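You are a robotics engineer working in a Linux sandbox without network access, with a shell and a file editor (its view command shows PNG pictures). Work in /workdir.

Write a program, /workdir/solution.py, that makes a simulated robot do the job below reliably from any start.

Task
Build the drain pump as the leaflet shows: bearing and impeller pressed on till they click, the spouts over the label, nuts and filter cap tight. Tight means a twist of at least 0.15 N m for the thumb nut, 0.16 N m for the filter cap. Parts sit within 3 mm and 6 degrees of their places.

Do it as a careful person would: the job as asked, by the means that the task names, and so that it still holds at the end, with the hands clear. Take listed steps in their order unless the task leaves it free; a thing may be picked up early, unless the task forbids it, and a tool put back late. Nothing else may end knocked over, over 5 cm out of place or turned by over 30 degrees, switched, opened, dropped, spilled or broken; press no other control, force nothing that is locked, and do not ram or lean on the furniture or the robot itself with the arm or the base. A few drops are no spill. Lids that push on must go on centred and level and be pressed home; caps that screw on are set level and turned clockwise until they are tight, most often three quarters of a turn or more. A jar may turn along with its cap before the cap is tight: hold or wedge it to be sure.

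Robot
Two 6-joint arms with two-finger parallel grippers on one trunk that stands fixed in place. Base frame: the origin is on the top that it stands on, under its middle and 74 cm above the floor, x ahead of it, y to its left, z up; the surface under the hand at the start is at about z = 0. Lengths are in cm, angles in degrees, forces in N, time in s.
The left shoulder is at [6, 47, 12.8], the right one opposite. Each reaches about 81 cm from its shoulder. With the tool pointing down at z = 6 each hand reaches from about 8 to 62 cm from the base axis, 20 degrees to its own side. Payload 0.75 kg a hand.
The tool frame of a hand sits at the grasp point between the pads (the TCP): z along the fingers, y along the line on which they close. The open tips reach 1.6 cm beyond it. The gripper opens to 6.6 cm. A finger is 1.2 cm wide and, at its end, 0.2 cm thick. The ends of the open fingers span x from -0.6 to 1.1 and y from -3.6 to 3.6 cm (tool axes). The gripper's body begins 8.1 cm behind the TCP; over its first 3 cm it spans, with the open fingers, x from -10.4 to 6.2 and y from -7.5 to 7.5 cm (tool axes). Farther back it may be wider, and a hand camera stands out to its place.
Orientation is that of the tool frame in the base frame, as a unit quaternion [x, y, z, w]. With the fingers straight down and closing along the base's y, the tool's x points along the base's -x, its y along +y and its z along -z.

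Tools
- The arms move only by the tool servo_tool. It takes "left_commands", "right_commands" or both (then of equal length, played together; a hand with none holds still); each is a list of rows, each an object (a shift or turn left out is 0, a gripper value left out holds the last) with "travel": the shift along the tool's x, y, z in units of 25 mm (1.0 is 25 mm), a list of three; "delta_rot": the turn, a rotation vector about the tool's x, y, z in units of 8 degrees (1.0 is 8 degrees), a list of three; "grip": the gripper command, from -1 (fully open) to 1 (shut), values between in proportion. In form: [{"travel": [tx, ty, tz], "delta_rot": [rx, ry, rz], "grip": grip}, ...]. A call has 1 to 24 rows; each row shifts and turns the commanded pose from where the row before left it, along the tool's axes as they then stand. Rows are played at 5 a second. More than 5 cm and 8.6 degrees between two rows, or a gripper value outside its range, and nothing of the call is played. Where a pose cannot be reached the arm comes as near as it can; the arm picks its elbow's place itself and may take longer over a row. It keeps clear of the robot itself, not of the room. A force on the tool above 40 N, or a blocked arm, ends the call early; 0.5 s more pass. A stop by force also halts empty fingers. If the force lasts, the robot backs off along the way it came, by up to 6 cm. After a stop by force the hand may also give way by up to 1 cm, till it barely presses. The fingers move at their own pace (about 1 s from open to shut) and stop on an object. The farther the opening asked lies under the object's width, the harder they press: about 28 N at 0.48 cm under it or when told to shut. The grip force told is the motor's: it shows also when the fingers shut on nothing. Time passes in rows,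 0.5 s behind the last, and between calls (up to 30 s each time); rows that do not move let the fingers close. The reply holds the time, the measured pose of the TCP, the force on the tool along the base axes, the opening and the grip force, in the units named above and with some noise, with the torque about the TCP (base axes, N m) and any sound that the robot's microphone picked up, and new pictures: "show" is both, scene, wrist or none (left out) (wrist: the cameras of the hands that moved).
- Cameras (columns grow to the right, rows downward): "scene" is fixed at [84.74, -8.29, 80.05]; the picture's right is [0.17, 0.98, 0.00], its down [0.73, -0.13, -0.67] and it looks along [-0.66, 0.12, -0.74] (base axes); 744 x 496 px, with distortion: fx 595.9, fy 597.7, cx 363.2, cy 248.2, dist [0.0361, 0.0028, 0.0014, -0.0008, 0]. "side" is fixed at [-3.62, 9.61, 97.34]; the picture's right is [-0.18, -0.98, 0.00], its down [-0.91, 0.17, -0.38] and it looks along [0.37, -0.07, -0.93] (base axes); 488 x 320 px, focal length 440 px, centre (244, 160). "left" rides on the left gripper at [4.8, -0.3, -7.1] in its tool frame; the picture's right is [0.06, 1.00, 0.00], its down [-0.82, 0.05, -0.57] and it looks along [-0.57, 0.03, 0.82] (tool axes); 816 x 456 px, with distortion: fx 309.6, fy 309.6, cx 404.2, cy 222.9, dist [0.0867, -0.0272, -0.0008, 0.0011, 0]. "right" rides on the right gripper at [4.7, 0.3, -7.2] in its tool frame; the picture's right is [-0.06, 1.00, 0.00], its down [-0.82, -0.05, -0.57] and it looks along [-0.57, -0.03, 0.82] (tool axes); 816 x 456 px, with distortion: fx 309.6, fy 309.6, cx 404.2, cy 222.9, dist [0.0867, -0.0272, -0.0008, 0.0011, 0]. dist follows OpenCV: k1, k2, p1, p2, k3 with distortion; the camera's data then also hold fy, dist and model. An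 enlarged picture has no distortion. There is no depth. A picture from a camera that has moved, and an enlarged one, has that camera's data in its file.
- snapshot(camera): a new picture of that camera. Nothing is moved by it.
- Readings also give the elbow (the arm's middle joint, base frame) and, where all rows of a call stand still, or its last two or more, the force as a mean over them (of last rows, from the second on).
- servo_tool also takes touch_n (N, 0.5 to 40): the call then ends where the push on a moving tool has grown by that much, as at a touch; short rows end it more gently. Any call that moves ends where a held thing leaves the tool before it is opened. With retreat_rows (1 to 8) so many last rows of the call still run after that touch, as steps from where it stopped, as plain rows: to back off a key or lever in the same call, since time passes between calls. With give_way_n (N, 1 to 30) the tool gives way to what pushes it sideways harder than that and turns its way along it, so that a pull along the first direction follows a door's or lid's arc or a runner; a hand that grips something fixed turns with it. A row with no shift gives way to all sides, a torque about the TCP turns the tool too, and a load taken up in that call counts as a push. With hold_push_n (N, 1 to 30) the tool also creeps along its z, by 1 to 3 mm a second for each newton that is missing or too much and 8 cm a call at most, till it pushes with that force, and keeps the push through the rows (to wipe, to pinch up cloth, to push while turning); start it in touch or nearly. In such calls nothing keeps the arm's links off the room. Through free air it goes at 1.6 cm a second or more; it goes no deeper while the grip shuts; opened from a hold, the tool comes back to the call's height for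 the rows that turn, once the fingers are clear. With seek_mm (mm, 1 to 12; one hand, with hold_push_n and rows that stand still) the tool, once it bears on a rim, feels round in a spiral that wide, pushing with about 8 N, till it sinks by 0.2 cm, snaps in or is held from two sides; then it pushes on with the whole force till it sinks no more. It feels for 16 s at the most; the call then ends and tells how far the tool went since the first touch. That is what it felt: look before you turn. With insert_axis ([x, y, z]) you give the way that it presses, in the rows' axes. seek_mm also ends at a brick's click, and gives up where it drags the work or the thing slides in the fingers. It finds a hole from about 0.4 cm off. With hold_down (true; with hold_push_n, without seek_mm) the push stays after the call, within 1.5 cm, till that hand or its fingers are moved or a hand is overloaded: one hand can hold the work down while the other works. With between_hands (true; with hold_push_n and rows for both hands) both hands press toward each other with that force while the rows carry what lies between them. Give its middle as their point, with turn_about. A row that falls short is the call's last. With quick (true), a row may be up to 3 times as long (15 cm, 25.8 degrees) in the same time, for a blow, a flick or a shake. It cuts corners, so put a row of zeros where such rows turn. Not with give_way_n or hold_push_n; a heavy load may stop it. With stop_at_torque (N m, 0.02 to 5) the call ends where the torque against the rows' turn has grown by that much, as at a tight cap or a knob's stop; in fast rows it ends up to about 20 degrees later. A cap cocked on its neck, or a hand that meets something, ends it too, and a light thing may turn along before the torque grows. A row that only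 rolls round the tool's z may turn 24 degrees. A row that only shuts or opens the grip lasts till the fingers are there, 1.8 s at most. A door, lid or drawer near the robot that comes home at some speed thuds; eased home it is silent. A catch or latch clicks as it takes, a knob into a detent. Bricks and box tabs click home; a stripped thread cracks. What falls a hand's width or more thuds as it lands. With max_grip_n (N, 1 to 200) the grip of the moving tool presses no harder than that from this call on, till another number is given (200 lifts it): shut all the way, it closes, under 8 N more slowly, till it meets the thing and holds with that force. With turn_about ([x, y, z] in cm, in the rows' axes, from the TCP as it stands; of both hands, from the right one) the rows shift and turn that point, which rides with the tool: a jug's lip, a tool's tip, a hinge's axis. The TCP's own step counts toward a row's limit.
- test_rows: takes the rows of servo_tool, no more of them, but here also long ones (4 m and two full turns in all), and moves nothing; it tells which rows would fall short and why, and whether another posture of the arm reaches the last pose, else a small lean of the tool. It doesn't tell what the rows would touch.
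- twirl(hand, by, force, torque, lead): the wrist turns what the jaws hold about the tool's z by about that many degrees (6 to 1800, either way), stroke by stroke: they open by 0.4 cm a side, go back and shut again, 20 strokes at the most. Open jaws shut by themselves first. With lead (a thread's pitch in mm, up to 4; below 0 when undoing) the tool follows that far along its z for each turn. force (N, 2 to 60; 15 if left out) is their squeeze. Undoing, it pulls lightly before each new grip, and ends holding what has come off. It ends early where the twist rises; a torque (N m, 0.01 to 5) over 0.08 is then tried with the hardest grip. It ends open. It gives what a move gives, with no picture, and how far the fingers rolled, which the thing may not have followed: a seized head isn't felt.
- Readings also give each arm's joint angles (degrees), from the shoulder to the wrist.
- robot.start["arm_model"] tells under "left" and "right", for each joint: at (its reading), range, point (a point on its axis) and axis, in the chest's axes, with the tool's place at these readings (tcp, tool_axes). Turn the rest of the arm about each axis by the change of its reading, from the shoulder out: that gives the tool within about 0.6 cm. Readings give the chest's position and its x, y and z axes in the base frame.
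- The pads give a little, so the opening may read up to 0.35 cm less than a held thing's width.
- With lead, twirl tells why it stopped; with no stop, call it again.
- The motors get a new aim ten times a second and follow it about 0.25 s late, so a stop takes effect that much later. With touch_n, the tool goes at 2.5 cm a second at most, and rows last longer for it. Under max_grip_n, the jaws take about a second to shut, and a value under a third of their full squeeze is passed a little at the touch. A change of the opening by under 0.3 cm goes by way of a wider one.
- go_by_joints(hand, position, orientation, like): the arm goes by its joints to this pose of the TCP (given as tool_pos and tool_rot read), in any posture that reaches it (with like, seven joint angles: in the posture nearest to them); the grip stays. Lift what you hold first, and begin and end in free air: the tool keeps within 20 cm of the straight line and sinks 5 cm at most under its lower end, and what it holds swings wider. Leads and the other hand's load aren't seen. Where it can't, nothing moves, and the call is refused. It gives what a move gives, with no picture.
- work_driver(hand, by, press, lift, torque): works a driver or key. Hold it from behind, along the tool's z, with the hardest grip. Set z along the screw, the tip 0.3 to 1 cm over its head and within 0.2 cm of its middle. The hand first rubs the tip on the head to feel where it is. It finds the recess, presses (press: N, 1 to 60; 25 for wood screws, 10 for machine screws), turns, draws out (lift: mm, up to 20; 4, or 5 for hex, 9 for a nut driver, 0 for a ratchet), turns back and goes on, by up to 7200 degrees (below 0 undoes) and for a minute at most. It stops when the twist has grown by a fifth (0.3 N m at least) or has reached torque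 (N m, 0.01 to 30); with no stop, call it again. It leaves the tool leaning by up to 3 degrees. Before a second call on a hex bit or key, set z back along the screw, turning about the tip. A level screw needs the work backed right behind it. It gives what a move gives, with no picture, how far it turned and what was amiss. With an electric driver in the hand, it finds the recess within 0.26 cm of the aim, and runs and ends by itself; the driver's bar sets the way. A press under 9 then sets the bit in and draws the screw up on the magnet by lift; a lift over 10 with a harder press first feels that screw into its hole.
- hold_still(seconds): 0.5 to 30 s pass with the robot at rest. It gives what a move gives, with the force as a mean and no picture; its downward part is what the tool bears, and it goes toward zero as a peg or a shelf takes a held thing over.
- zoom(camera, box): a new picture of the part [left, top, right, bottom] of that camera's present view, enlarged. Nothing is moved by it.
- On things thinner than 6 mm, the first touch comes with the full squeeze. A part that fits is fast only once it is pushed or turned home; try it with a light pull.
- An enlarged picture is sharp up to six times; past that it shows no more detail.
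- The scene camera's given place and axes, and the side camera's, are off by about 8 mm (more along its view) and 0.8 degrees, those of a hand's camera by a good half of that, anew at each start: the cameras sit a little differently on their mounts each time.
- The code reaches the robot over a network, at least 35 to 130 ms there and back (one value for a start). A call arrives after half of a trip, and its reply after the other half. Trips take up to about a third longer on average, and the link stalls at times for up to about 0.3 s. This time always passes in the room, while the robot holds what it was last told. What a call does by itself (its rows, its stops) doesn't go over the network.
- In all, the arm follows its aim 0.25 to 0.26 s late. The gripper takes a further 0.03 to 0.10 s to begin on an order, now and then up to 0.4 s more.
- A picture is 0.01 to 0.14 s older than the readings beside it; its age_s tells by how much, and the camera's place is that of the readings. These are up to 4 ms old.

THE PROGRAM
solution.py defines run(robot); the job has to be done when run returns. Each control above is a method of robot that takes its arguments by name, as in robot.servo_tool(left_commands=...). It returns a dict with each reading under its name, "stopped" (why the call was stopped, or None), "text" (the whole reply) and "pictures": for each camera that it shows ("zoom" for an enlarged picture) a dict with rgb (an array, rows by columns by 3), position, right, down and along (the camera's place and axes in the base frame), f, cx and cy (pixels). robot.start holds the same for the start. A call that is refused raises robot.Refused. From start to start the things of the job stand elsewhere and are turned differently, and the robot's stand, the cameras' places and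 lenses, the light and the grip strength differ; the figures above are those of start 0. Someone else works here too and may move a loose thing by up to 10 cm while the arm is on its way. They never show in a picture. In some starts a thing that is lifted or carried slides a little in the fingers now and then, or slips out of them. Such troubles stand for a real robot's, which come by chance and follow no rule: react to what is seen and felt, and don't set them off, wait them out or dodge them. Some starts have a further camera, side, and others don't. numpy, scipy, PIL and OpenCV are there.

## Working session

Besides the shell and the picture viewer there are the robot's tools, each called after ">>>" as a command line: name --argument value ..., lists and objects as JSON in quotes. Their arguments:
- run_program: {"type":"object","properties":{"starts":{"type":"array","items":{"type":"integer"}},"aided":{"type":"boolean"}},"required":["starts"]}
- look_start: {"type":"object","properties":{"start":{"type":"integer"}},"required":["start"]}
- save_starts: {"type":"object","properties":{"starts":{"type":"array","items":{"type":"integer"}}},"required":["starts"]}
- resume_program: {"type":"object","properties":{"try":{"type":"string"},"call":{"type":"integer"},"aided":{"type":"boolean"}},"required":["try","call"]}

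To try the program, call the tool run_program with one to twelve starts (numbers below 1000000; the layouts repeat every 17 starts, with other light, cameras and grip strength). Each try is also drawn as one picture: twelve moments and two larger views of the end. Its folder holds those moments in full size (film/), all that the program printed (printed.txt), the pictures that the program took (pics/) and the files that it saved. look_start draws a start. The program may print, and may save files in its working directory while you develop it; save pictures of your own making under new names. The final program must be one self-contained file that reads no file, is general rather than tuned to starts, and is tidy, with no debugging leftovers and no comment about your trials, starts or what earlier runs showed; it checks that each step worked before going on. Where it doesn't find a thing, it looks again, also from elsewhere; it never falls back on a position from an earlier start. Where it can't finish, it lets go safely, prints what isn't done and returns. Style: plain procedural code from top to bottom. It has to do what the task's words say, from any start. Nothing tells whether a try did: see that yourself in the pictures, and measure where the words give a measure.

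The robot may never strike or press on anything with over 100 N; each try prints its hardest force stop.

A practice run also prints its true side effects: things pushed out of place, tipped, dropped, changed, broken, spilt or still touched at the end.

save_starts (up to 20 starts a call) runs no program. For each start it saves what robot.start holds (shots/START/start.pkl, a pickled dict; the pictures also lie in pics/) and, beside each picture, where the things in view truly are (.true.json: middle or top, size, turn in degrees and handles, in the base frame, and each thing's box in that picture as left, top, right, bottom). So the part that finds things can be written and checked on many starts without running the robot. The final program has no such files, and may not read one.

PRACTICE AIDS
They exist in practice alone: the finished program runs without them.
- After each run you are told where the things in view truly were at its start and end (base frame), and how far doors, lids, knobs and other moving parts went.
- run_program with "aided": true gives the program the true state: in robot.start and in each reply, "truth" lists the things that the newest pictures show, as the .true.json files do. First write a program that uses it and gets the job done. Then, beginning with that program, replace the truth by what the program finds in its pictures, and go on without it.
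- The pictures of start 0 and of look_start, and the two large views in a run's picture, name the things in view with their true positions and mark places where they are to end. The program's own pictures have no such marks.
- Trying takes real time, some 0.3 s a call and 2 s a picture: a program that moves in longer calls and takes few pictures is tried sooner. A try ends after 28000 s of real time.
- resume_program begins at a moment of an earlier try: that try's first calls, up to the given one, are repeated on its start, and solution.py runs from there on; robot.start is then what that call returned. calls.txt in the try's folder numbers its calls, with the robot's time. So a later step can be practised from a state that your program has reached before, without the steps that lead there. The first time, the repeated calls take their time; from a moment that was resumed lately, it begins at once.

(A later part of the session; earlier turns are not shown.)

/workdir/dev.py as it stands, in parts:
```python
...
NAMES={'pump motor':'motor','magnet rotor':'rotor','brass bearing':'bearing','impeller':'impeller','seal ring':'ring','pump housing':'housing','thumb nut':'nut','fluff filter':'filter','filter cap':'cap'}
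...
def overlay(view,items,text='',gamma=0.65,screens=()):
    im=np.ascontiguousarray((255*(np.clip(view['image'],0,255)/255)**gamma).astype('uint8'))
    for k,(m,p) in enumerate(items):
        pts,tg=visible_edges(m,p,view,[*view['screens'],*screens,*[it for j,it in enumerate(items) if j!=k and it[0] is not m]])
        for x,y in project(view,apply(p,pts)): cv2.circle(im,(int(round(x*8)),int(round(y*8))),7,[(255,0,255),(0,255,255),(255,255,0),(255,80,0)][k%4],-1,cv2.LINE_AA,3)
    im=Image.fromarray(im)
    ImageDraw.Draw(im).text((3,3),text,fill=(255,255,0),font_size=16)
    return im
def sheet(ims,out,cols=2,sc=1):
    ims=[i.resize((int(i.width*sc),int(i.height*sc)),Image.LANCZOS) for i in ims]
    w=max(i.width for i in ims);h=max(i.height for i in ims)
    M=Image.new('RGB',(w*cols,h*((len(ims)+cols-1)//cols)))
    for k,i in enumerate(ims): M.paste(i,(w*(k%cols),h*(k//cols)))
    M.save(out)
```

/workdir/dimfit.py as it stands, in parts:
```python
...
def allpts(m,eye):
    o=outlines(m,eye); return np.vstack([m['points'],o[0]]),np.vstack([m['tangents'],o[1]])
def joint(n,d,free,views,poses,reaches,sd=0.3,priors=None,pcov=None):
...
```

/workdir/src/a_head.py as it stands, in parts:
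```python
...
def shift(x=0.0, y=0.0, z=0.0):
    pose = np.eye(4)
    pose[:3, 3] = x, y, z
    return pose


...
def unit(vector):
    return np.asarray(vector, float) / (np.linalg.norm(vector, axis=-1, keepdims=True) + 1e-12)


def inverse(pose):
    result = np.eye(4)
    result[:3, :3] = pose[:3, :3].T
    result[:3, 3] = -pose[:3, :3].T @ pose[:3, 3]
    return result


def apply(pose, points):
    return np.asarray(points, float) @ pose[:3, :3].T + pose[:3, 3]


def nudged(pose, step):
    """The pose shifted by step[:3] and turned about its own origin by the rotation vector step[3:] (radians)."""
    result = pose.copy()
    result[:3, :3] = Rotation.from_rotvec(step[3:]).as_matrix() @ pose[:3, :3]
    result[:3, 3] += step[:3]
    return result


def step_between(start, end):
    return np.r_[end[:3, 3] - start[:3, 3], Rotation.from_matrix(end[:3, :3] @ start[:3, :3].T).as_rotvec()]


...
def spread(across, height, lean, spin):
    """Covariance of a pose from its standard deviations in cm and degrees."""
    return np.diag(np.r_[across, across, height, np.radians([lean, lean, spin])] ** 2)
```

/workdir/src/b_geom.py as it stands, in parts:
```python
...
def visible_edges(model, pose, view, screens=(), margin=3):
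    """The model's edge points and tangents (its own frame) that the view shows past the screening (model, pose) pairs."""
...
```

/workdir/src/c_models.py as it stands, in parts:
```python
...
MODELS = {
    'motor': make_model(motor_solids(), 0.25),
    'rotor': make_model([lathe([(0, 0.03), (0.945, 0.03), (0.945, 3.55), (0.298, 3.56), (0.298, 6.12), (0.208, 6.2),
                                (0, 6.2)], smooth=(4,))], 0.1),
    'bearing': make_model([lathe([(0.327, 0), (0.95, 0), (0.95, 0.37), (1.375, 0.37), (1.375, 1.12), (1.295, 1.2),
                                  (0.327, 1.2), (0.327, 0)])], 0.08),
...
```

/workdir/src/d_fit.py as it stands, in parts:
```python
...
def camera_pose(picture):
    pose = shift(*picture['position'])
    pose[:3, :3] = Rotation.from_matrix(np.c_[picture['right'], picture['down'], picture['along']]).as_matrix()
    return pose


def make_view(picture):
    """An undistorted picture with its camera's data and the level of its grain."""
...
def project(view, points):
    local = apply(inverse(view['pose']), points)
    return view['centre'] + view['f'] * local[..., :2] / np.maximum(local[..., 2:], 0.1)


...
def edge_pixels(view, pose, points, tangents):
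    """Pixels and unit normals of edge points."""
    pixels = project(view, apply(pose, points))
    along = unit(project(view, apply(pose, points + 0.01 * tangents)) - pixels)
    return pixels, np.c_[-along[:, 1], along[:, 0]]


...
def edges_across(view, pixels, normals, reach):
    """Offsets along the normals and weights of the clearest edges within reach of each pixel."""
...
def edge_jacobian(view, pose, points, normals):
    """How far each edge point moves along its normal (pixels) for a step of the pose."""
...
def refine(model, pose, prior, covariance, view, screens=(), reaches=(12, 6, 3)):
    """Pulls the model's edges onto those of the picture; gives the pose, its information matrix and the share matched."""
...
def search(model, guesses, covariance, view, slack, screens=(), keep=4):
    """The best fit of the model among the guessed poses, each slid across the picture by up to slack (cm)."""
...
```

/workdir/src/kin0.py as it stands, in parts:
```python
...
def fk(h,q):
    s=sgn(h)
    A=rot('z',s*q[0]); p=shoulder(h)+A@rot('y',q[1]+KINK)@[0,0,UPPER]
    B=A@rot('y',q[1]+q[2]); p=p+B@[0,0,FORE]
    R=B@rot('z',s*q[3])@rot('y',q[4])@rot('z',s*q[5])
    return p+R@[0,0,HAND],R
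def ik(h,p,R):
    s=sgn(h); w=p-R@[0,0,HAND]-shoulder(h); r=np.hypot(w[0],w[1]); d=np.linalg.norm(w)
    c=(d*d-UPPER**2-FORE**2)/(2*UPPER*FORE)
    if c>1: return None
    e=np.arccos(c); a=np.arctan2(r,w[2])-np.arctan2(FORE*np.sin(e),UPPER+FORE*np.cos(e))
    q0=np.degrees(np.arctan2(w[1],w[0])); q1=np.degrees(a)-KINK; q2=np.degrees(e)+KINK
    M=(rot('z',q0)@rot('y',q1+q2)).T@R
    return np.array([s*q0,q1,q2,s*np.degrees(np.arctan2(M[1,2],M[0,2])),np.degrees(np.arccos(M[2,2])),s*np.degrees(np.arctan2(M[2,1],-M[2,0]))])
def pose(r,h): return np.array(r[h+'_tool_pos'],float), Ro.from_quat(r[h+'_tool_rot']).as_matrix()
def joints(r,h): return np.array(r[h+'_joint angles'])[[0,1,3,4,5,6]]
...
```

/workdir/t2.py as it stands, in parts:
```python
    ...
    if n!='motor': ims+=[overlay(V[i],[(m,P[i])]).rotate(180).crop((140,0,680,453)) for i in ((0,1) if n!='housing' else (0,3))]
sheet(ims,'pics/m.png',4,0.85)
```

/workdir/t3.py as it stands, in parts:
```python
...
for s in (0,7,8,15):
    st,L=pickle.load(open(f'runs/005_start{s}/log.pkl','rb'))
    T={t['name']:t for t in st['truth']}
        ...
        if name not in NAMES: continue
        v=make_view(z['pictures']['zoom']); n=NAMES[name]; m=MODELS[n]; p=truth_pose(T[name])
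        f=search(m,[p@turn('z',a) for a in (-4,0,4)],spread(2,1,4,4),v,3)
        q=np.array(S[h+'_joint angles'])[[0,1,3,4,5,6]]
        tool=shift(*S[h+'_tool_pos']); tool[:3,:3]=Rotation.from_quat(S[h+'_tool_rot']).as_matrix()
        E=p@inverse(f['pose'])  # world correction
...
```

```bash
cd /workdir; cat > t6.py <<'EOF'
exec(open('dev.py').read())
OUT=pickle.load(open('cal.pkl','rb')); k=0
for s in (0,7,8,15):
    st,L=pickle.load(open(f'runs/005_start{s}/log.pkl','rb'))
    print({h:{a:b for a,b in st['pictures'][h].items() if a in('f','fy','cx','cy','dist')} for h in ('left','right')})
    R={'left':[],'right':[]}
    for name,h,S,z in L:
        if name not in NAMES: continue
        o=OUT[k]; k+=1
        if o['n']!='motor': continue
        v=make_view(z['pictures']['zoom']); m=MODELS['motor']; p=o['fit']['pose']; f0=v['f']; c0=v['centre'].copy()
        for reach in (5,4,3,3):
            P,T=visible_edges(m,p,v); px,nr=edge_pixels(v,p,P,T); pl,w=edges_across(v,px,nr,reach)
            J=np.c_[edge_jacobian(v,p,P,nr),((px-v['centre'])*nr).sum(1),nr*v['f']]; x=np.zeros(9)
            for sg in np.geomspace(reach/2.2,.7,10):
                pull=w*np.exp(-.5*((pl-(J@x)[:,None])/sg)**2); tot=pull.sum(1); tr=tot/(tot+.15)
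                x=np.linalg.solve(J.T@(J*tr[:,None]),J.T@(tr*(pull*pl).sum(1)/(tot+1e-9)))
            p=nudged(p,x[:6]); v['centre']=v['centre']+x[7:]*v['f']; v['f']*=1+x[6]
        R[h].append([100*(v['f']/f0-1),*(v['centre']-c0)/f0*309.6,o['fit']['score'],refine(m,p,p,spread(1,1,3,3),v,(),(3,))['score']])
    for h in R: print(s,h,np.median(R[h],0),np.std(R[h],0))
EOF
python3 t6.py
```

```text
{'left': {'f': 309.6, 'cx': 404.2, 'cy': 222.9, 'fy': 309.6, 'dist': array([ 0.09, -0.03, -0.  ,  0.  ,  0.  ])}, 'right': {'f': 309.6, 'cx': 404.2, 'cy': 222.9, 'fy': 309.6, 'dist': array([ 0.09, -0.03, -0.  ,  0.  ,  0.  ])}}
0 left [0.15 0.34 1.17 0.63 0.63] [0.73 1.74 1.9  0.07 0.07]
0 right [-0.1   0.44  0.01  0.71  0.71] [0.49 0.64 0.98 0.02 0.02]
{'left': {'f': 309.6, 'cx': 404.2, 'cy': 222.9, 'fy': 309.6, 'dist': array([ 0.09, -0.03, -0.  ,  0.  ,  0.  ])}, 'right': {'f': 309.6, 'cx': 404.2, 'cy': 222.9, 'fy': 309.6, 'dist': array([ 0.09, -0.03, -0.  ,  0.  ,  0.  ])}}
7 left [-0.75 -0.25  0.71  0.74  0.75] [0.5  0.98 1.22 0.05 0.05]
7 right [-0.44  0.35 -0.91  0.72  0.72] [0.45 0.75 0.51 0.04 0.04]
{'left': {'f': 309.6, 'cx': 404.2, 'cy': 222.9, 'fy': 309.6, 'dist': array([ 0.09, -0.03, -0.  ,  0.  ,  0.  ])}, 'right': {'f': 309.6, 'cx': 404.2, 'cy': 222.9, 'fy': 309.6, 'dist': array([ 0.09, -0.03, -0.  ,  0.  ,  0.  ])}}
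8 left [-0.46 -0.94  0.65  0.71  0.72] [0.45 1.06 1.23 0.05 0.05]
8 right [-0.44  0.45 -0.53  0.77  0.77] [0.39 0.99 0.89 0.05 0.05]
{'left': {'f': 309.6, 'cx': 404.2, 'cy': 222.9, 'fy': 309.6, 'dist': array([ 0.09, -0.03, -0.  ,  0.  ,  0.  ])}, 'right': {'f': 309.6, 'cx': 404.2, 'cy': 222.9, 'fy': 309.6, 'dist': array([ 0.09, -0.03, -0.  ,  0.  ,  0.  ])}}
15 left [ 0.45 -0.06  0.59  0.63  0.63] [1.45 2.61 1.69 0.1  0.09]
15 right [-0.47  0.35  0.15  0.68  0.71] [ 3.49  7.01 10.66  0.13  0.11]
```

```bash
cd /workdir; cat > t7.py <<'EOF'
exec(open('dev.py').read())
from scipy.optimize import least_squares
def tool_of(S,h):
    T=shift(*S[h+'_tool_pos']); T[:3,:3]=Rotation.from_quat(S[h+'_tool_rot']).as_matrix(); return T
D=dict(xa=.6,t=.15,o=0.0,far=0.0,ni=.45,no=.45,oy=.2,iy=0.0)
def segs(d,g):
    out=[]
    for s in (-1,1):
        y=g/2+d['o']
        A=np.array([d['xa'],s*y,1.6]);B=np.array([-d['xa'],s*y,1.6]);C=np.array([d['xa'],s*(y+d['t']),1.6])
        out+=[(B,B+3.5*np.array([-d['far'],s*d['iy'],-1])),(A,B),(C,C+3*np.array([d['no'],s*d['oy'],-1])),(A,A+3*np.array([d['ni'],s*d['iy'],-1]))]
    return out
def fm(d,g):
    f=((np.arange(16)+.5)/16)[:,None]; S=segs(d,g)
    return {'solids':[],'spacing':.1,'points':np.vstack([a+f*(b-a) for a,b in S]),'tangents':np.vstack([np.tile(unit(b-a),(16,1)) for a,b in S])}
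G=[]
for s in (0,7,8,15):
    st,L=pickle.load(open(f'runs/005_start{s}/log.pkl','rb'))
    for h in ('left','right'):
        V=[]
        for name,hh,S,z in L:
            if name=='fingerz' and hh==h and S[h+'_finger_gap']>1.5:
                v=make_view(z['pictures']['zoom']); v['pose']=inverse(tool_of(st,h))@camera_pose(st['pictures'][h]); V.append((v,S[h+'_finger_gap']))
        print(s,h,[S[h+'_finger_gap'] for name,hh,S,z in L if name=='fingerz' and hh==h],V[0][0]['pose'][:3,3])
        G.append(V)
keys=list(D)
P=[search(fm(D,V[1][1]),[np.eye(4)],spread(.5,.5,.5,.5),V[1][0],1.5)['pose'] for V in G]
x=np.r_[[D[k] for k in keys],np.concatenate([step_between(np.eye(4),p) for p in P])]; x0=x.copy(); x0[len(keys):]=0
sd=np.r_[[.3]*(len(keys)-1),.001,np.tile([.5,.5,.5,.007,.007,.007],len(G))]
for reach in (40,30,20,12,8,5,3):
    obs=[]
    for i,V in enumerate(G):
        for v,g in V:
            m=fm(dict(zip(keys,x)),g); px,nr=edge_pixels(v,nudged(np.eye(4),x[len(keys)+6*i:][:6]),m['points'],m['tangents'])
            pl,w=edges_across(v,px,nr,reach); ok=(w[:,0]>.6)&(px>5).all(1)&(px<v['size']-5).all(1)
            if reach>25: ok&=(np.arange(len(px))//16%4!=3)
            obs.append((i,v,g,ok,px+pl[:,:1]*nr,nr))
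    def res(x):
        d=dict(zip(keys,x)); return np.concatenate([((project(v,apply(nudged(np.eye(4),x[len(keys)+6*i:][:6]),fm(d,g)['points']))-q)*nr).sum(1)[ok] for i,v,g,ok,q,nr in obs])
    c=reach/4
    x=least_squares(lambda x:np.r_[(lambda r:.3*np.sign(r)*np.sqrt(np.log1p((r/c)**2)))(res(x)),(x-x0)/sd],x,max_nfev=12).x
    print(reach,np.median(abs(res(x))),{k:round(float(a),3) for k,a in zip(keys,x)})
X=x[len(keys):].reshape(-1,6); print(X*[1,1,1,57.3,57.3,57.3])
for i,V in enumerate(G):
    c=inverse(nudged(np.eye(4),X[i]))@V[0][0]['pose']; print(c[:3,3],c[:3,2].round(3))
sheet([overlay(G[i][j][0],[(fm(dict(zip(keys,x)),G[i][j][1]),nudged(np.eye(4),X[i]))]) for i,j in ((2,0),(2,2),(5,1),(7,2))],'pics/m.png',2,.8)
EOF
time python3 t7.py
```

```text
0 left [6.61, 4.29, 2.32, 0.61, 0.0] [ 4.77 -0.22 -7.11]
0 right [6.61, 4.29, 2.32, 0.61, 0.0] [ 4.76  0.29 -7.11]
7 left [6.61, 4.29, 2.29, 0.61, 0.0] [ 4.68 -0.22 -7.11]
7 right [6.61, 4.29, 2.29, 0.61, 0.0] [ 4.76  0.35 -7.12]
8 left [6.6, 4.3, 2.3, 0.6, 0.0] [ 4.75 -0.18 -7.08]
8 right [6.6, 4.3, 2.3, 0.6, 0.0] [ 4.79  0.34 -7.13]
15 left [6.6, 4.31, 2.29, 0.59, 0.0] [ 4.78 -0.21 -7.09]
15 right [6.6, 4.31, 2.29, 0.59, 0.0] [ 4.78  0.31 -7.12]
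40 2.2412011848385465 {'xa': 0.55, 't': 0.099, 'o': 0.045, 'far': 0.1, 'ni': 0.45, 'no': 0.296, 'oy': 0.284, 'iy': 0.0}
30 1.2425963565052158 {'xa': 0.526, 't': 0.198, 'o': 0.038, 'far': 0.119, 'ni': 0.45, 'no': 0.237, 'oy': 0.348, 'iy': 0.0}
20 1.204134710790557 {'xa': 0.524, 't': 0.121, 'o': 0.033, 'far': 0.127, 'ni': 0.387, 'no': 0.229, 'oy': 0.355, 'iy': 0.0}
12 1.1094463202310323 {'xa': 0.519, 't': 0.096, 'o': 0.029, 'far': 0.139, 'ni': 0.371, 'no': 0.227, 'oy': 0.36, 'iy': 0.0}
8 0.8405925961418044 {'xa': 0.511, 't': 0.104, 'o': 0.017, 'far': 0.153, 'ni': 0.372, 'no': 0.221, 'oy': 0.379, 'iy': 0.001}
5 0.5333744604092386 {'xa': 0.506, 't': 0.124, 'o': 0.005, 'far': 0.162, 'ni': 0.376, 'no': 0.21, 'oy': 0.408, 'iy': 0.0}
3 0.39712150750204317 {'xa': 0.504, 't': 0.136, 'o': 0.0, 'far': 0.17, 'ni': 0.38, 'no': 0.204, 'oy': 0.425, 'iy': 0.0}
[[ 1.14 -0.18 -0.28 -0.32 -0.21  0.32]
 [ 0.65 -0.16  0.44  0.29 -0.27 -0.25]
 [ 0.57  0.11 -0.33 -0.07  0.19 -0.12]
 [ 0.27  0.32  0.3   0.06  0.28  0.  ]
 [-0.25  0.65  0.06 -0.37 -0.2  -0.  ]
 [-0.06  0.16  0.8   0.13 -0.07 -0.05]
 [ 1.25  0.16 -0.14 -0.1   0.09  0.24]
 [ 0.44  0.08  0.42 -0.03  0.41 -0.36]]
[ 3.61 -0.02 -6.84] [-0.57  0.03  0.82]
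[ 4.07  0.43 -7.57] [-0.57 -0.03  0.82]
[ 4.13 -0.32 -6.77] [-0.58  0.03  0.82]
[ 4.53  0.03 -7.4 ] [-0.58 -0.03  0.82]
[ 4.98 -0.79 -7.17] [-0.57  0.03  0.82]
[ 4.83  0.17 -7.94] [-0.57 -0.03  0.82]
[ 3.53 -0.38 -6.94] [-0.57  0.04  0.82]
[ 4.39  0.26 -7.51] [-0.58 -0.04  0.81]
real	0m23.644s
user	0m31.108s
sys	0m0.358s
```

View /workdir/pics/m.png

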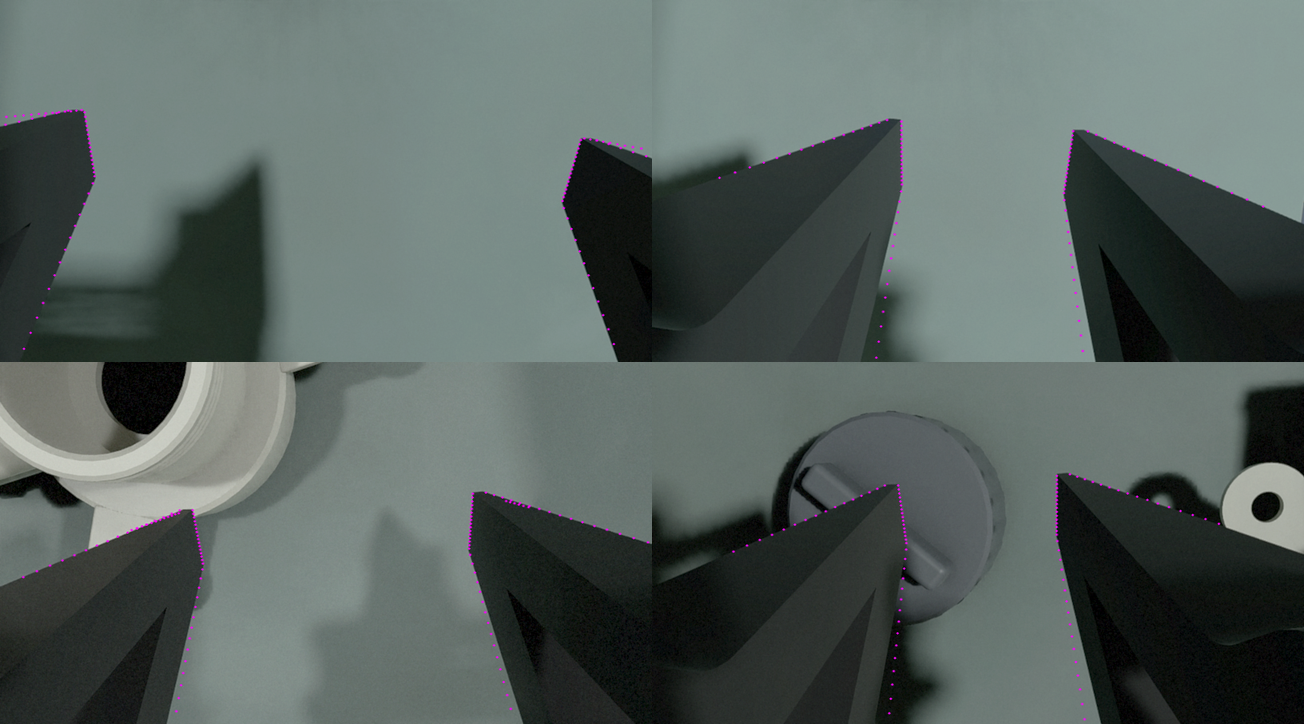

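```bash
cd /workdir; sed -i 's/^D=dict(xa=.6.*/D=dict(xa=.5,t=.12,o=0.0,far=0.3,ni=.3,no=.25,oy=.45,iy=0.1)/; s/\[.3\]\*(len(keys)-1),.001/[.3]*len(keys)/' t7.py; python3 t7.py | tail -19
```

```text
8 0.6096982132093652 {'xa': 0.519, 't': 0.055, 'o': -0.005, 'far': 0.366, 'ni': 0.314, 'no': 0.204, 'oy': 0.431, 'iy': 0.102}
5 0.4705951821022606 {'xa': 0.518, 't': 0.062, 'o': -0.005, 'far': 0.357, 'ni': 0.311, 'no': 0.194, 'oy': 0.458, 'iy': 0.098}
3 0.3612897040640048 {'xa': 0.515, 't': 0.078, 'o': -0.005, 'far': 0.355, 'ni': 0.313, 'no': 0.189, 'oy': 0.47, 'iy': 0.097}
[[ 1.15 -0.17 -0.3  -0.15 -0.28  0.38]
 [ 0.66 -0.17  0.42  0.1  -0.32 -0.33]
 [ 0.59  0.11 -0.35  0.02  0.13 -0.1 ]
 [ 0.28  0.31  0.28 -0.03  0.3  -0.06]
 [-0.24  0.66  0.05 -0.25 -0.05  0.05]
 [-0.04  0.15  0.8  -0.03 -0.01 -0.1 ]
 [ 1.27  0.16 -0.16 -0.13 -0.04  0.22]
 [ 0.46  0.07  0.4  -0.24  0.39 -0.42]]
[ 3.59 -0.05 -6.83] [-0.57  0.04  0.82]
[ 4.05  0.47 -7.56] [-0.57 -0.04  0.82]
[ 4.11 -0.33 -6.75] [-0.57  0.03  0.82]
[ 4.51  0.05 -7.38] [-0.58 -0.04  0.82]
[ 4.98 -0.82 -7.14] [-0.57  0.03  0.82]
[ 4.83  0.2  -7.93] [-0.57 -0.04  0.82]
[ 3.5  -0.37 -6.94] [-0.57  0.04  0.82]
[ 4.37  0.3  -7.49] [-0.58 -0.04  0.81]
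```

View /workdir/pics/m.png

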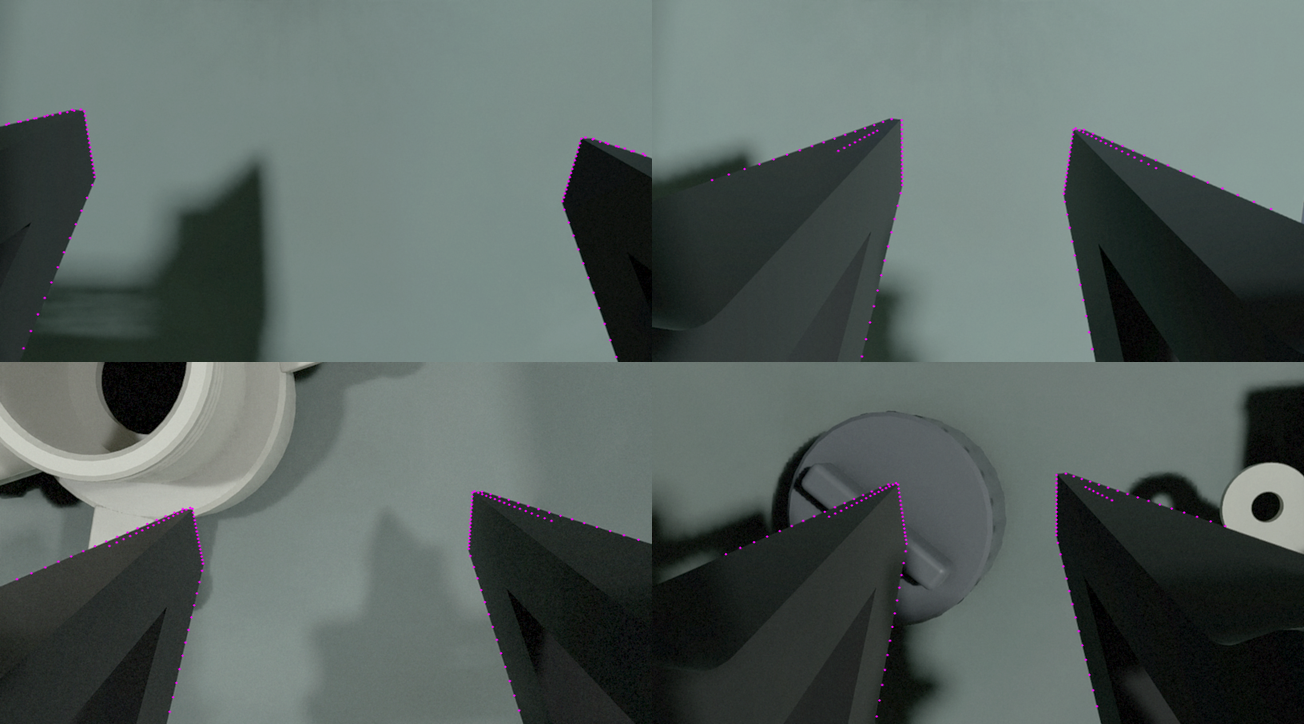

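```bash
cd /workdir; python3 -c "
exec(open('src/kin0.py').read())
np.set_printoptions(precision=2,suppress=True,linewidth=200)
def jac(h,q):
    p,R=fk(h,q); J=[]
    for j in range(6):
        d=q.copy(); d[j]+=.01; p2,R2=fk(h,d); J.append(np.r_[(p2-p)/100,Ro.from_matrix(R2@R.T).as_rotvec()]/np.radians(.01))
    return np.array(J).T
for s in [0,3]:
  L=pickle.load(open(f'runs/003_start{s}/log.pkl','rb'))
  for h in ['left','right']:
    E=[(q,r) for hh,j,q,r in L if hh==h]
    D=np.array([q-(joints(r,h)+ik(h,*pose(r,h)))/2 for q,r in E]); W=np.array([np.r_[r.get(h+'_mean force',r[h+'_force']),r[h+'_wrist_torque']] for q,r in E])
    J=jac(h,E[0][0]); T=W@J
    print(s,h)
    for j in range(6):
        A=np.c_[D[:,j],np.ones(len(D))]; c=np.linalg.lstsq(A,T[:,j],rcond=None)[0]
        B=np.c_[W,np.ones(len(D))]; b=np.linalg.lstsq(B,D[:,j],rcond=None)[0]
        print(j,'kp %.0f Nm/rad'%(c[0]*57.3),'off %.2f'%c[1],'res %.2f of %.2f'%((T[:,j]-A@c).std(),T[:,j].std()),'| inv res %.2f of %.2f'%((D[:,j]-B@b).std(),D[:,j].std()),'mean %.2f'%D[:,j].mean())
    if s==0 and h=='left':
        for i in range(2,77,2): print(D[i],W[i],T[i])
"
```

```text
0 left
0 kp -48 Nm/rad off 0.03 res 0.12 of 0.17 | inv res 0.10 of 0.15 mean 0.08
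1 kp -63 Nm/rad off -0.94 res 0.44 of 0.55 | inv res 0.08 of 0.30 mean -0.78
2 kp -180 Nm/rad off -1.67 res 0.99 of 1.10 | inv res 0.12 of 0.15 mean -0.58
3 kp -8 Nm/rad off -0.02 res 0.09 of 0.09 | inv res 0.13 of 0.13 mean -0.00
4 kp -126 Nm/rad off 0.29 res 0.60 of 0.70 | inv res 0.13 of 0.16 mean 0.06
5 kp -9 Nm/rad off -0.02 res 0.05 of 0.05 | inv res 0.14 of 0.17 mean -0.01
[ 0.23 -0.42 -0.3   0.02  0.07  0.13] [ 0.97 -0.68  2.91  0.1   0.12 -0.12] [-0.15 -1.2  -0.97 -0.07 -0.06 -0.12]
[ 0.34 -0.43 -0.32  0.09  0.05  0.06] [ 1.2  -0.7   2.37  0.03  0.08 -0.02] [-0.34 -1.03 -0.92 -0.1  -0.17 -0.02]
[ 0.22 -0.51 -0.31  0.14 -0.09  0.01] [-0.98  4.04  0.49 -0.12  0.   -0.03] [-0.37 -0.38  0.74 -0.12  0.7  -0.03]
[ 0.26 -0.54 -0.44  0.11  0.12 -0.02] [ 1.26 -0.93  1.68 -0.12  0.03 -0.01] [-0.33 -0.86 -0.93 -0.07 -0.37 -0.01]
[-0.17 -0.54 -0.47  0.14  0.1  -0.05] [ 0.8  -2.43  2.25  0.12  0.01  0.03] [ 0.12 -0.9  -1.17  0.03 -0.39  0.03]
[-0.36 -0.54 -0.58  0.01  0.23  0.06] [ 0.71 -3.38  2.51  0.13 -0.01  0.05] [ 0.33 -1.01 -1.45  0.1  -0.56  0.05]
[-0.37 -0.56 -0.58 -0.04  0.23 -0.02] [ 0.59 -2.66  2.17  0.12  0.01 -0.01] [ 0.29 -0.87 -1.18  0.08 -0.42 -0.01]
[-0.4  -0.58 -0.67  0.04 -0.07  0.03] [-4.64  7.48 -1.69 -0.13  0.02  0.07] [0.38 0.57 2.52 0.28 1.64 0.07]
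[-0.48 -0.63 -0.55  0.12 -0.14  0.  ] [-2.01  2.8   0.58  0.09  0.11 -0.03] [ 0.31 -0.18  0.78  0.18  0.81 -0.03]
[-0.28 -0.7  -0.52  0.02 -0.23  0.05] [-3.9   6.03 -0.62 -0.05 -0.07  0.08] [0.35 0.13 1.84 0.15 1.35 0.08]
[ 0.12 -0.72 -0.42  0.02 -0.25  0.05] [-2.53  4.88 -0.87 -0.07 -0.1  -0.05] [ 0.14  0.23  1.49 -0.03  0.99 -0.05]
[ 0.35 -0.73 -0.43  0.04 -0.05 -0.01] [-0.55  2.05 -0.08 -0.04 -0.07 -0.01] [-0.17 -0.05  0.47 -0.12  0.35 -0.01]
[ 0.33 -0.73 -0.44 -0.01 -0.04 -0.  ] [-0.49  2.75 -0.01 -0.03 -0.05 -0.09] [-0.25 -0.08  0.61 -0.19  0.49 -0.09]
[ 0.32 -0.45 -0.49  0.02  0.13 -0.01] [-0.97  3.07  1.03 -0.11 -0.01  0.  ] [-0.21 -0.62  0.37 -0.05  0.53  0.  ]
[ 0.31 -0.23 -0.49  0.02  0.41 -0.01] [ 0.59 -0.72  2.93  0.07  0.08  0.01] [-0.11 -1.25 -0.99 -0.   -0.08  0.01]
[ 0.25 -0.25 -0.52  0.03  0.12 -0.02] [-0.49  1.16  2.17  0.09  0.05  0.09] [-0.12 -0.92 -0.24  0.01  0.35  0.09]
[ 0.23 -0.63 -0.57 -0.17 -0.01  0.13] [-2.35  5.42 -0.82 -0.09 -0.1   0.04] [-0.14  0.19  1.56 -0.09  1.05  0.04]
[ 0.24 -1.13 -0.46 -0.1  -0.4   0.04] [-2.55  6.01 -2.47 -0.13  0.   -0.06] [-0.07  0.95  2.2  -0.01  1.19 -0.06]
[ 0.23 -1.41 -0.47 -0.07  0.18  0.02] [ 3.48 -6.21  0.09 -0.04  0.05 -0.06] [-0.16  0.03 -1.77 -0.04 -1.43 -0.06]
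[ 0.22 -1.73 -0.43 -0.07  0.05 -0.05] [ 3.2  -5.42 -1.1   0.06  0.04 -0.03] [-0.23  0.66 -1.13 -0.1  -1.18 -0.03]
[ 0.2  -1.93 -0.41 -0.04 -0.08  0.04] [ 2.73 -4.5  -2.32 -0.08  0.   -0.05] [-0.2   1.07 -0.66 -0.08 -1.12 -0.05]
[ 0.16 -1.75 -0.37  0.02  0.01 -0.01] [ 2.55 -3.83 -2.21  0.08  0.06 -0.08] [-0.23  1.18 -0.35 -0.12 -0.81 -0.08]
[ 0.14 -1.73 -0.42  0.04 -0.04 -0.03] [ 4.39 -8.04 -0.21  0.1   0.05 -0.09] [-0.15  0.32 -2.05 -0.11 -1.71 -0.09]
[ 0.15 -1.22 -0.5   0.02  0.36 -0.02] [ 3.76 -7.36  1.25  0.17  0.04 -0.06] [-0.05 -0.31 -2.21 -0.09 -1.48 -0.06]
[ 0.13 -0.52 -0.49 -0.08  0.05 -0.03] [-0.02 -0.2   1.69  0.03 -0.02 -0.02] [ 0.07 -0.77 -0.52 -0.01 -0.02 -0.02]
[ 0.12 -0.52 -0.35 -0.06  0.06 -0.09] [ 0.28  0.52  1.19 -0.1   0.04 -0.06] [-0.16 -0.63 -0.34 -0.02 -0.   -0.06]
[ 0.12 -0.5  -0.66 -0.06  0.19 -0.09] [ 0.26  0.66  1.32 -0.12 -0.03 -0.03] [-0.21 -0.74 -0.4  -0.08 -0.02 -0.03]
[ 0.11 -0.57 -0.18  0.01 -0.1  -0.1 ] [ 0.09 -0.2   1.86  0.05  0.09 -0.07] [ 0.07 -0.78 -0.52  0.05  0.04 -0.07]
[ 0.13 -0.58 -0.22 -0.2   0.07 -0.07] [ 1.04 -2.69  2.2  -0.04 -0.03 -0.01] [ 0.11 -1.04 -1.4   0.03 -0.62 -0.01]
[ 0.12 -0.64 -0.59 -0.08 -0.15 -0.09] [-0.95  2.99 -0.22  0.04  0.07 -0.04] [-0.16  0.13  0.89 -0.04  0.69 -0.04]
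[ 0.11 -0.64 -0.8   0.    0.06 -0.1 ] [-0.31  1.14  0.06  0.12  0.01 -0.04] [-0.06  0.07  0.38 -0.09  0.34 -0.04]
[ 0.11 -0.72 -0.96  0.   -0.09 -0.1 ] [-2.83  6.   -1.34  0.1   0.03 -0.01] [-0.    0.65  2.12 -0.02  1.43 -0.01]
[ 0.1  -0.69 -1.03 -0.04 -0.   -0.12] [-2.9   5.52 -1.6   0.12  0.03 -0.04] [ 0.15  0.79  2.11  0.02  1.37 -0.04]
[ 0.1  -0.73 -0.88 -0.04 -0.1  -0.11] [-2.87  5.99 -1.71  0.11  0.03  0.  ] [ 0.01  0.83  2.24 -0.02  1.44 -0.  ]
[ 0.13 -0.72 -1.01 -0.08 -0.07 -0.08] [-2.97  6.27 -1.69  0.06 -0.01  0.02] [-0.03  0.75  2.24 -0.03  1.44  0.02]
[ 0.11 -0.74 -0.51 -0.1  -0.01 -0.09] [-0.73  1.37  0.08 -0.06 -0.08  0.03] [ 0.   -0.14  0.27 -0.03  0.22  0.03]
[ 0.14 -0.71 -0.35 -0.13  0.17 -0.06] [ 1.47 -2.83  1.9   0.04  0.05 -0.05] [-0.   -0.79 -1.28 -0.   -0.58 -0.05]
[ 0.1  -0.76 -0.61 -0.04  0.25 -0.12] [ 2.22 -4.22  1.89  0.08  0.1  -0.03] [-0.06 -0.71 -1.61  0.01 -0.84 -0.03]
0 right
0 kp -34 Nm/rad off 0.01 res 0.09 of 0.12 | inv res 0.10 of 0.14 mean 0.05
1 kp -54 Nm/rad off -0.59 res 0.31 of 0.37 | inv res 0.10 of 0.21 mean -0.49
2 kp -175 Nm/rad off -1.72 res 0.58 of 0.85 | inv res 0.11 of 0.20 mean -0.49
3 kp -9 Nm/rad off -0.01 res 0.09 of 0.09 | inv res 0.10 of 0.12 mean 0.04
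4 kp -49 Nm/rad off -0.04 res 0.42 of 0.44 | inv res 0.15 of 0.16 mean 0.03
5 kp -11 Nm/rad off 0.00 res 0.04 of 0.05 | inv res 0.12 of 0.15 mean 0.04
3 left
0 kp -51 Nm/rad off 0.03 res 0.10 of 0.14 | inv res 0.07 of 0.11 mean 0.06
1 kp -27 Nm/rad off -0.47 res 0.44 of 0.48 | inv res 0.09 of 0.41 mean -0.98
2 kp -292 Nm/rad off -2.79 res 0.96 of 1.31 | inv res 0.12 of 0.17 mean -0.50
3 kp -9 Nm/rad off -0.03 res 0.08 of 0.08 | inv res 0.12 of 0.13 mean -0.03
4 kp -66 Nm/rad off -0.19 res 0.90 of 0.93 | inv res 0.13 of 0.17 mean -0.01
5 kp -8 Nm/rad off -0.00 res 0.04 of 0.05 | inv res 0.14 of 0.16 mean 0.05
3 right
0 kp -32 Nm/rad off 0.02 res 0.11 of 0.13 | inv res 0.09 of 0.12 mean 0.09
1 kp -64 Nm/rad off -0.70 res 0.31 of 0.38 | inv res 0.11 of 0.20 mean -0.53
2 kp -186 Nm/rad off -1.72 res 0.75 of 0.95 | inv res 0.11 of 0.18 mean -0.47
3 kp -15 Nm/rad off -0.03 res 0.09 of 0.09 | inv res 0.11 of 0.13 mean -0.05
4 kp -106 Nm/rad off -0.06 res 0.42 of 0.49 | inv res 0.11 of 0.14 mean 0.00
5 kp -3 Nm/rad off -0.01 res 0.05 of 0.05 | inv res 0.19 of 0.21 mean 0.05
```

```bash
cd /workdir; python3 -c "
exec(open('src/kin0.py').read())
np.set_printoptions(precision=2,suppress=True,linewidth=200)
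def jac(h,q):
    p,R=fk(h,q); J=[]
    for j in range(6):
        d=q.copy(); d[j]+=.01; p2,R2=fk(h,d); J.append(np.r_[(p2-p)/100,Ro.from_matrix(R2@R.T).as_rotvec()]/np.radians(.01))
    return np.array(J).T
for s in [0,3]:
  L=pickle.load(open(f'runs/003_start{s}/log.pkl','rb'))
  for h in ['left','right']:
    E=[(q,r) for hh,j,q,r in L if hh==h][2:]
    D=np.array([q-(joints(r,h)+ik(h,*pose(r,h)))/2 for q,r in E]); W=np.array([np.r_[r.get(h+'_mean force',r[h+'_force']),r[h+'_wrist_torque']] for q,r in E])
    J=jac(h,E[0][0]); T=np.c_[W[:,:3]@J[:3,:3],W[:,3:]@J[3:,3:]]
    print(s,h,end=' ')
    for j in range(6):
        A=np.c_[T[:,j],np.ones(len(D))]; c=np.linalg.lstsq(A,D[:,j],rcond=None)[0]
        print('| kp %.0f sag %.2f res %.2f'%(57.3/c[0],c[1],(D[:,j]-A@c).std()),end=' ')
    print()
    M=np.linalg.lstsq(np.c_[np.radians(D),np.ones(len(D))],W@J,rcond=None)[0].T
    if s==0: print(M)
"
```

```text
0 left | kp -103 sag 0.06 res 0.10 | kp -199 sag -0.81 res 0.25 | kp -1055 sag -0.58 res 0.14 | kp -254 sag -0.00 res 0.13 | kp 279 sag 0.06 res 0.16 | kp -40 sag -0.04 res 0.15 
[[ -47.75    2.43  -10.58  -20.1    -5.86   -0.88   -0.03]
 [   7.51  -57.99 -112.73   -1.02  -93.24    6.26   -1.92]
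 [  14.04   47.69 -241.22    8.46 -275.06   30.76   -1.35]
 [ -21.65    2.12   -0.76  -14.08   -2.18   -9.91    0.03]
 [   6.01   68.24 -132.49    5.17 -167.98   16.83   -0.07]
 [  -5.41    2.89   -1.34   -5.06    1.35   -9.48    0.01]]
0 right | kp -92 sag 0.04 res 0.12 | kp -205 sag -0.52 res 0.18 | kp -361 sag -0.53 res 0.14 | kp -71 sag 0.04 res 0.11 | kp -1229 sag 0.03 res 0.15 | kp -37 sag 0.03 res 0.12 
[[ -41.44   -1.01   -4.03  -17.34   -2.12    9.16   -0.02]
 [  -4.2   -46.29  -85.49   10.45  -32.25   -1.88   -1.24]
 [ -14.21   61.64 -206.44   29.37 -150.73    6.93   -1.41]
 [ -25.82   -0.58   -1.69  -22.88   -0.16   -1.96    0.  ]
 [  -7.08   70.78  -84.26    5.04  -80.61    3.46   -0.15]
 [  -0.72   -0.04    0.1    -8.24   -2.37  -12.42    0.01]]
3 left | kp -121 sag 0.04 res 0.08 | kp -192 sag -0.97 res 0.36 | kp -734 sag -0.52 res 0.12 | kp -536 sag -0.03 res 0.13 | kp 373 sag -0.01 res 0.17 | kp -38 sag 0.03 res 0.15 
3 right | kp -148 sag 0.07 res 0.10 | kp -226 sag -0.56 res 0.17 | kp -539 sag -0.49 res 0.14 | kp 900 sag -0.05 res 0.13 | kp 337 sag 0.01 res 0.14 | kp -52 sag 0.04 res 0.20 
```

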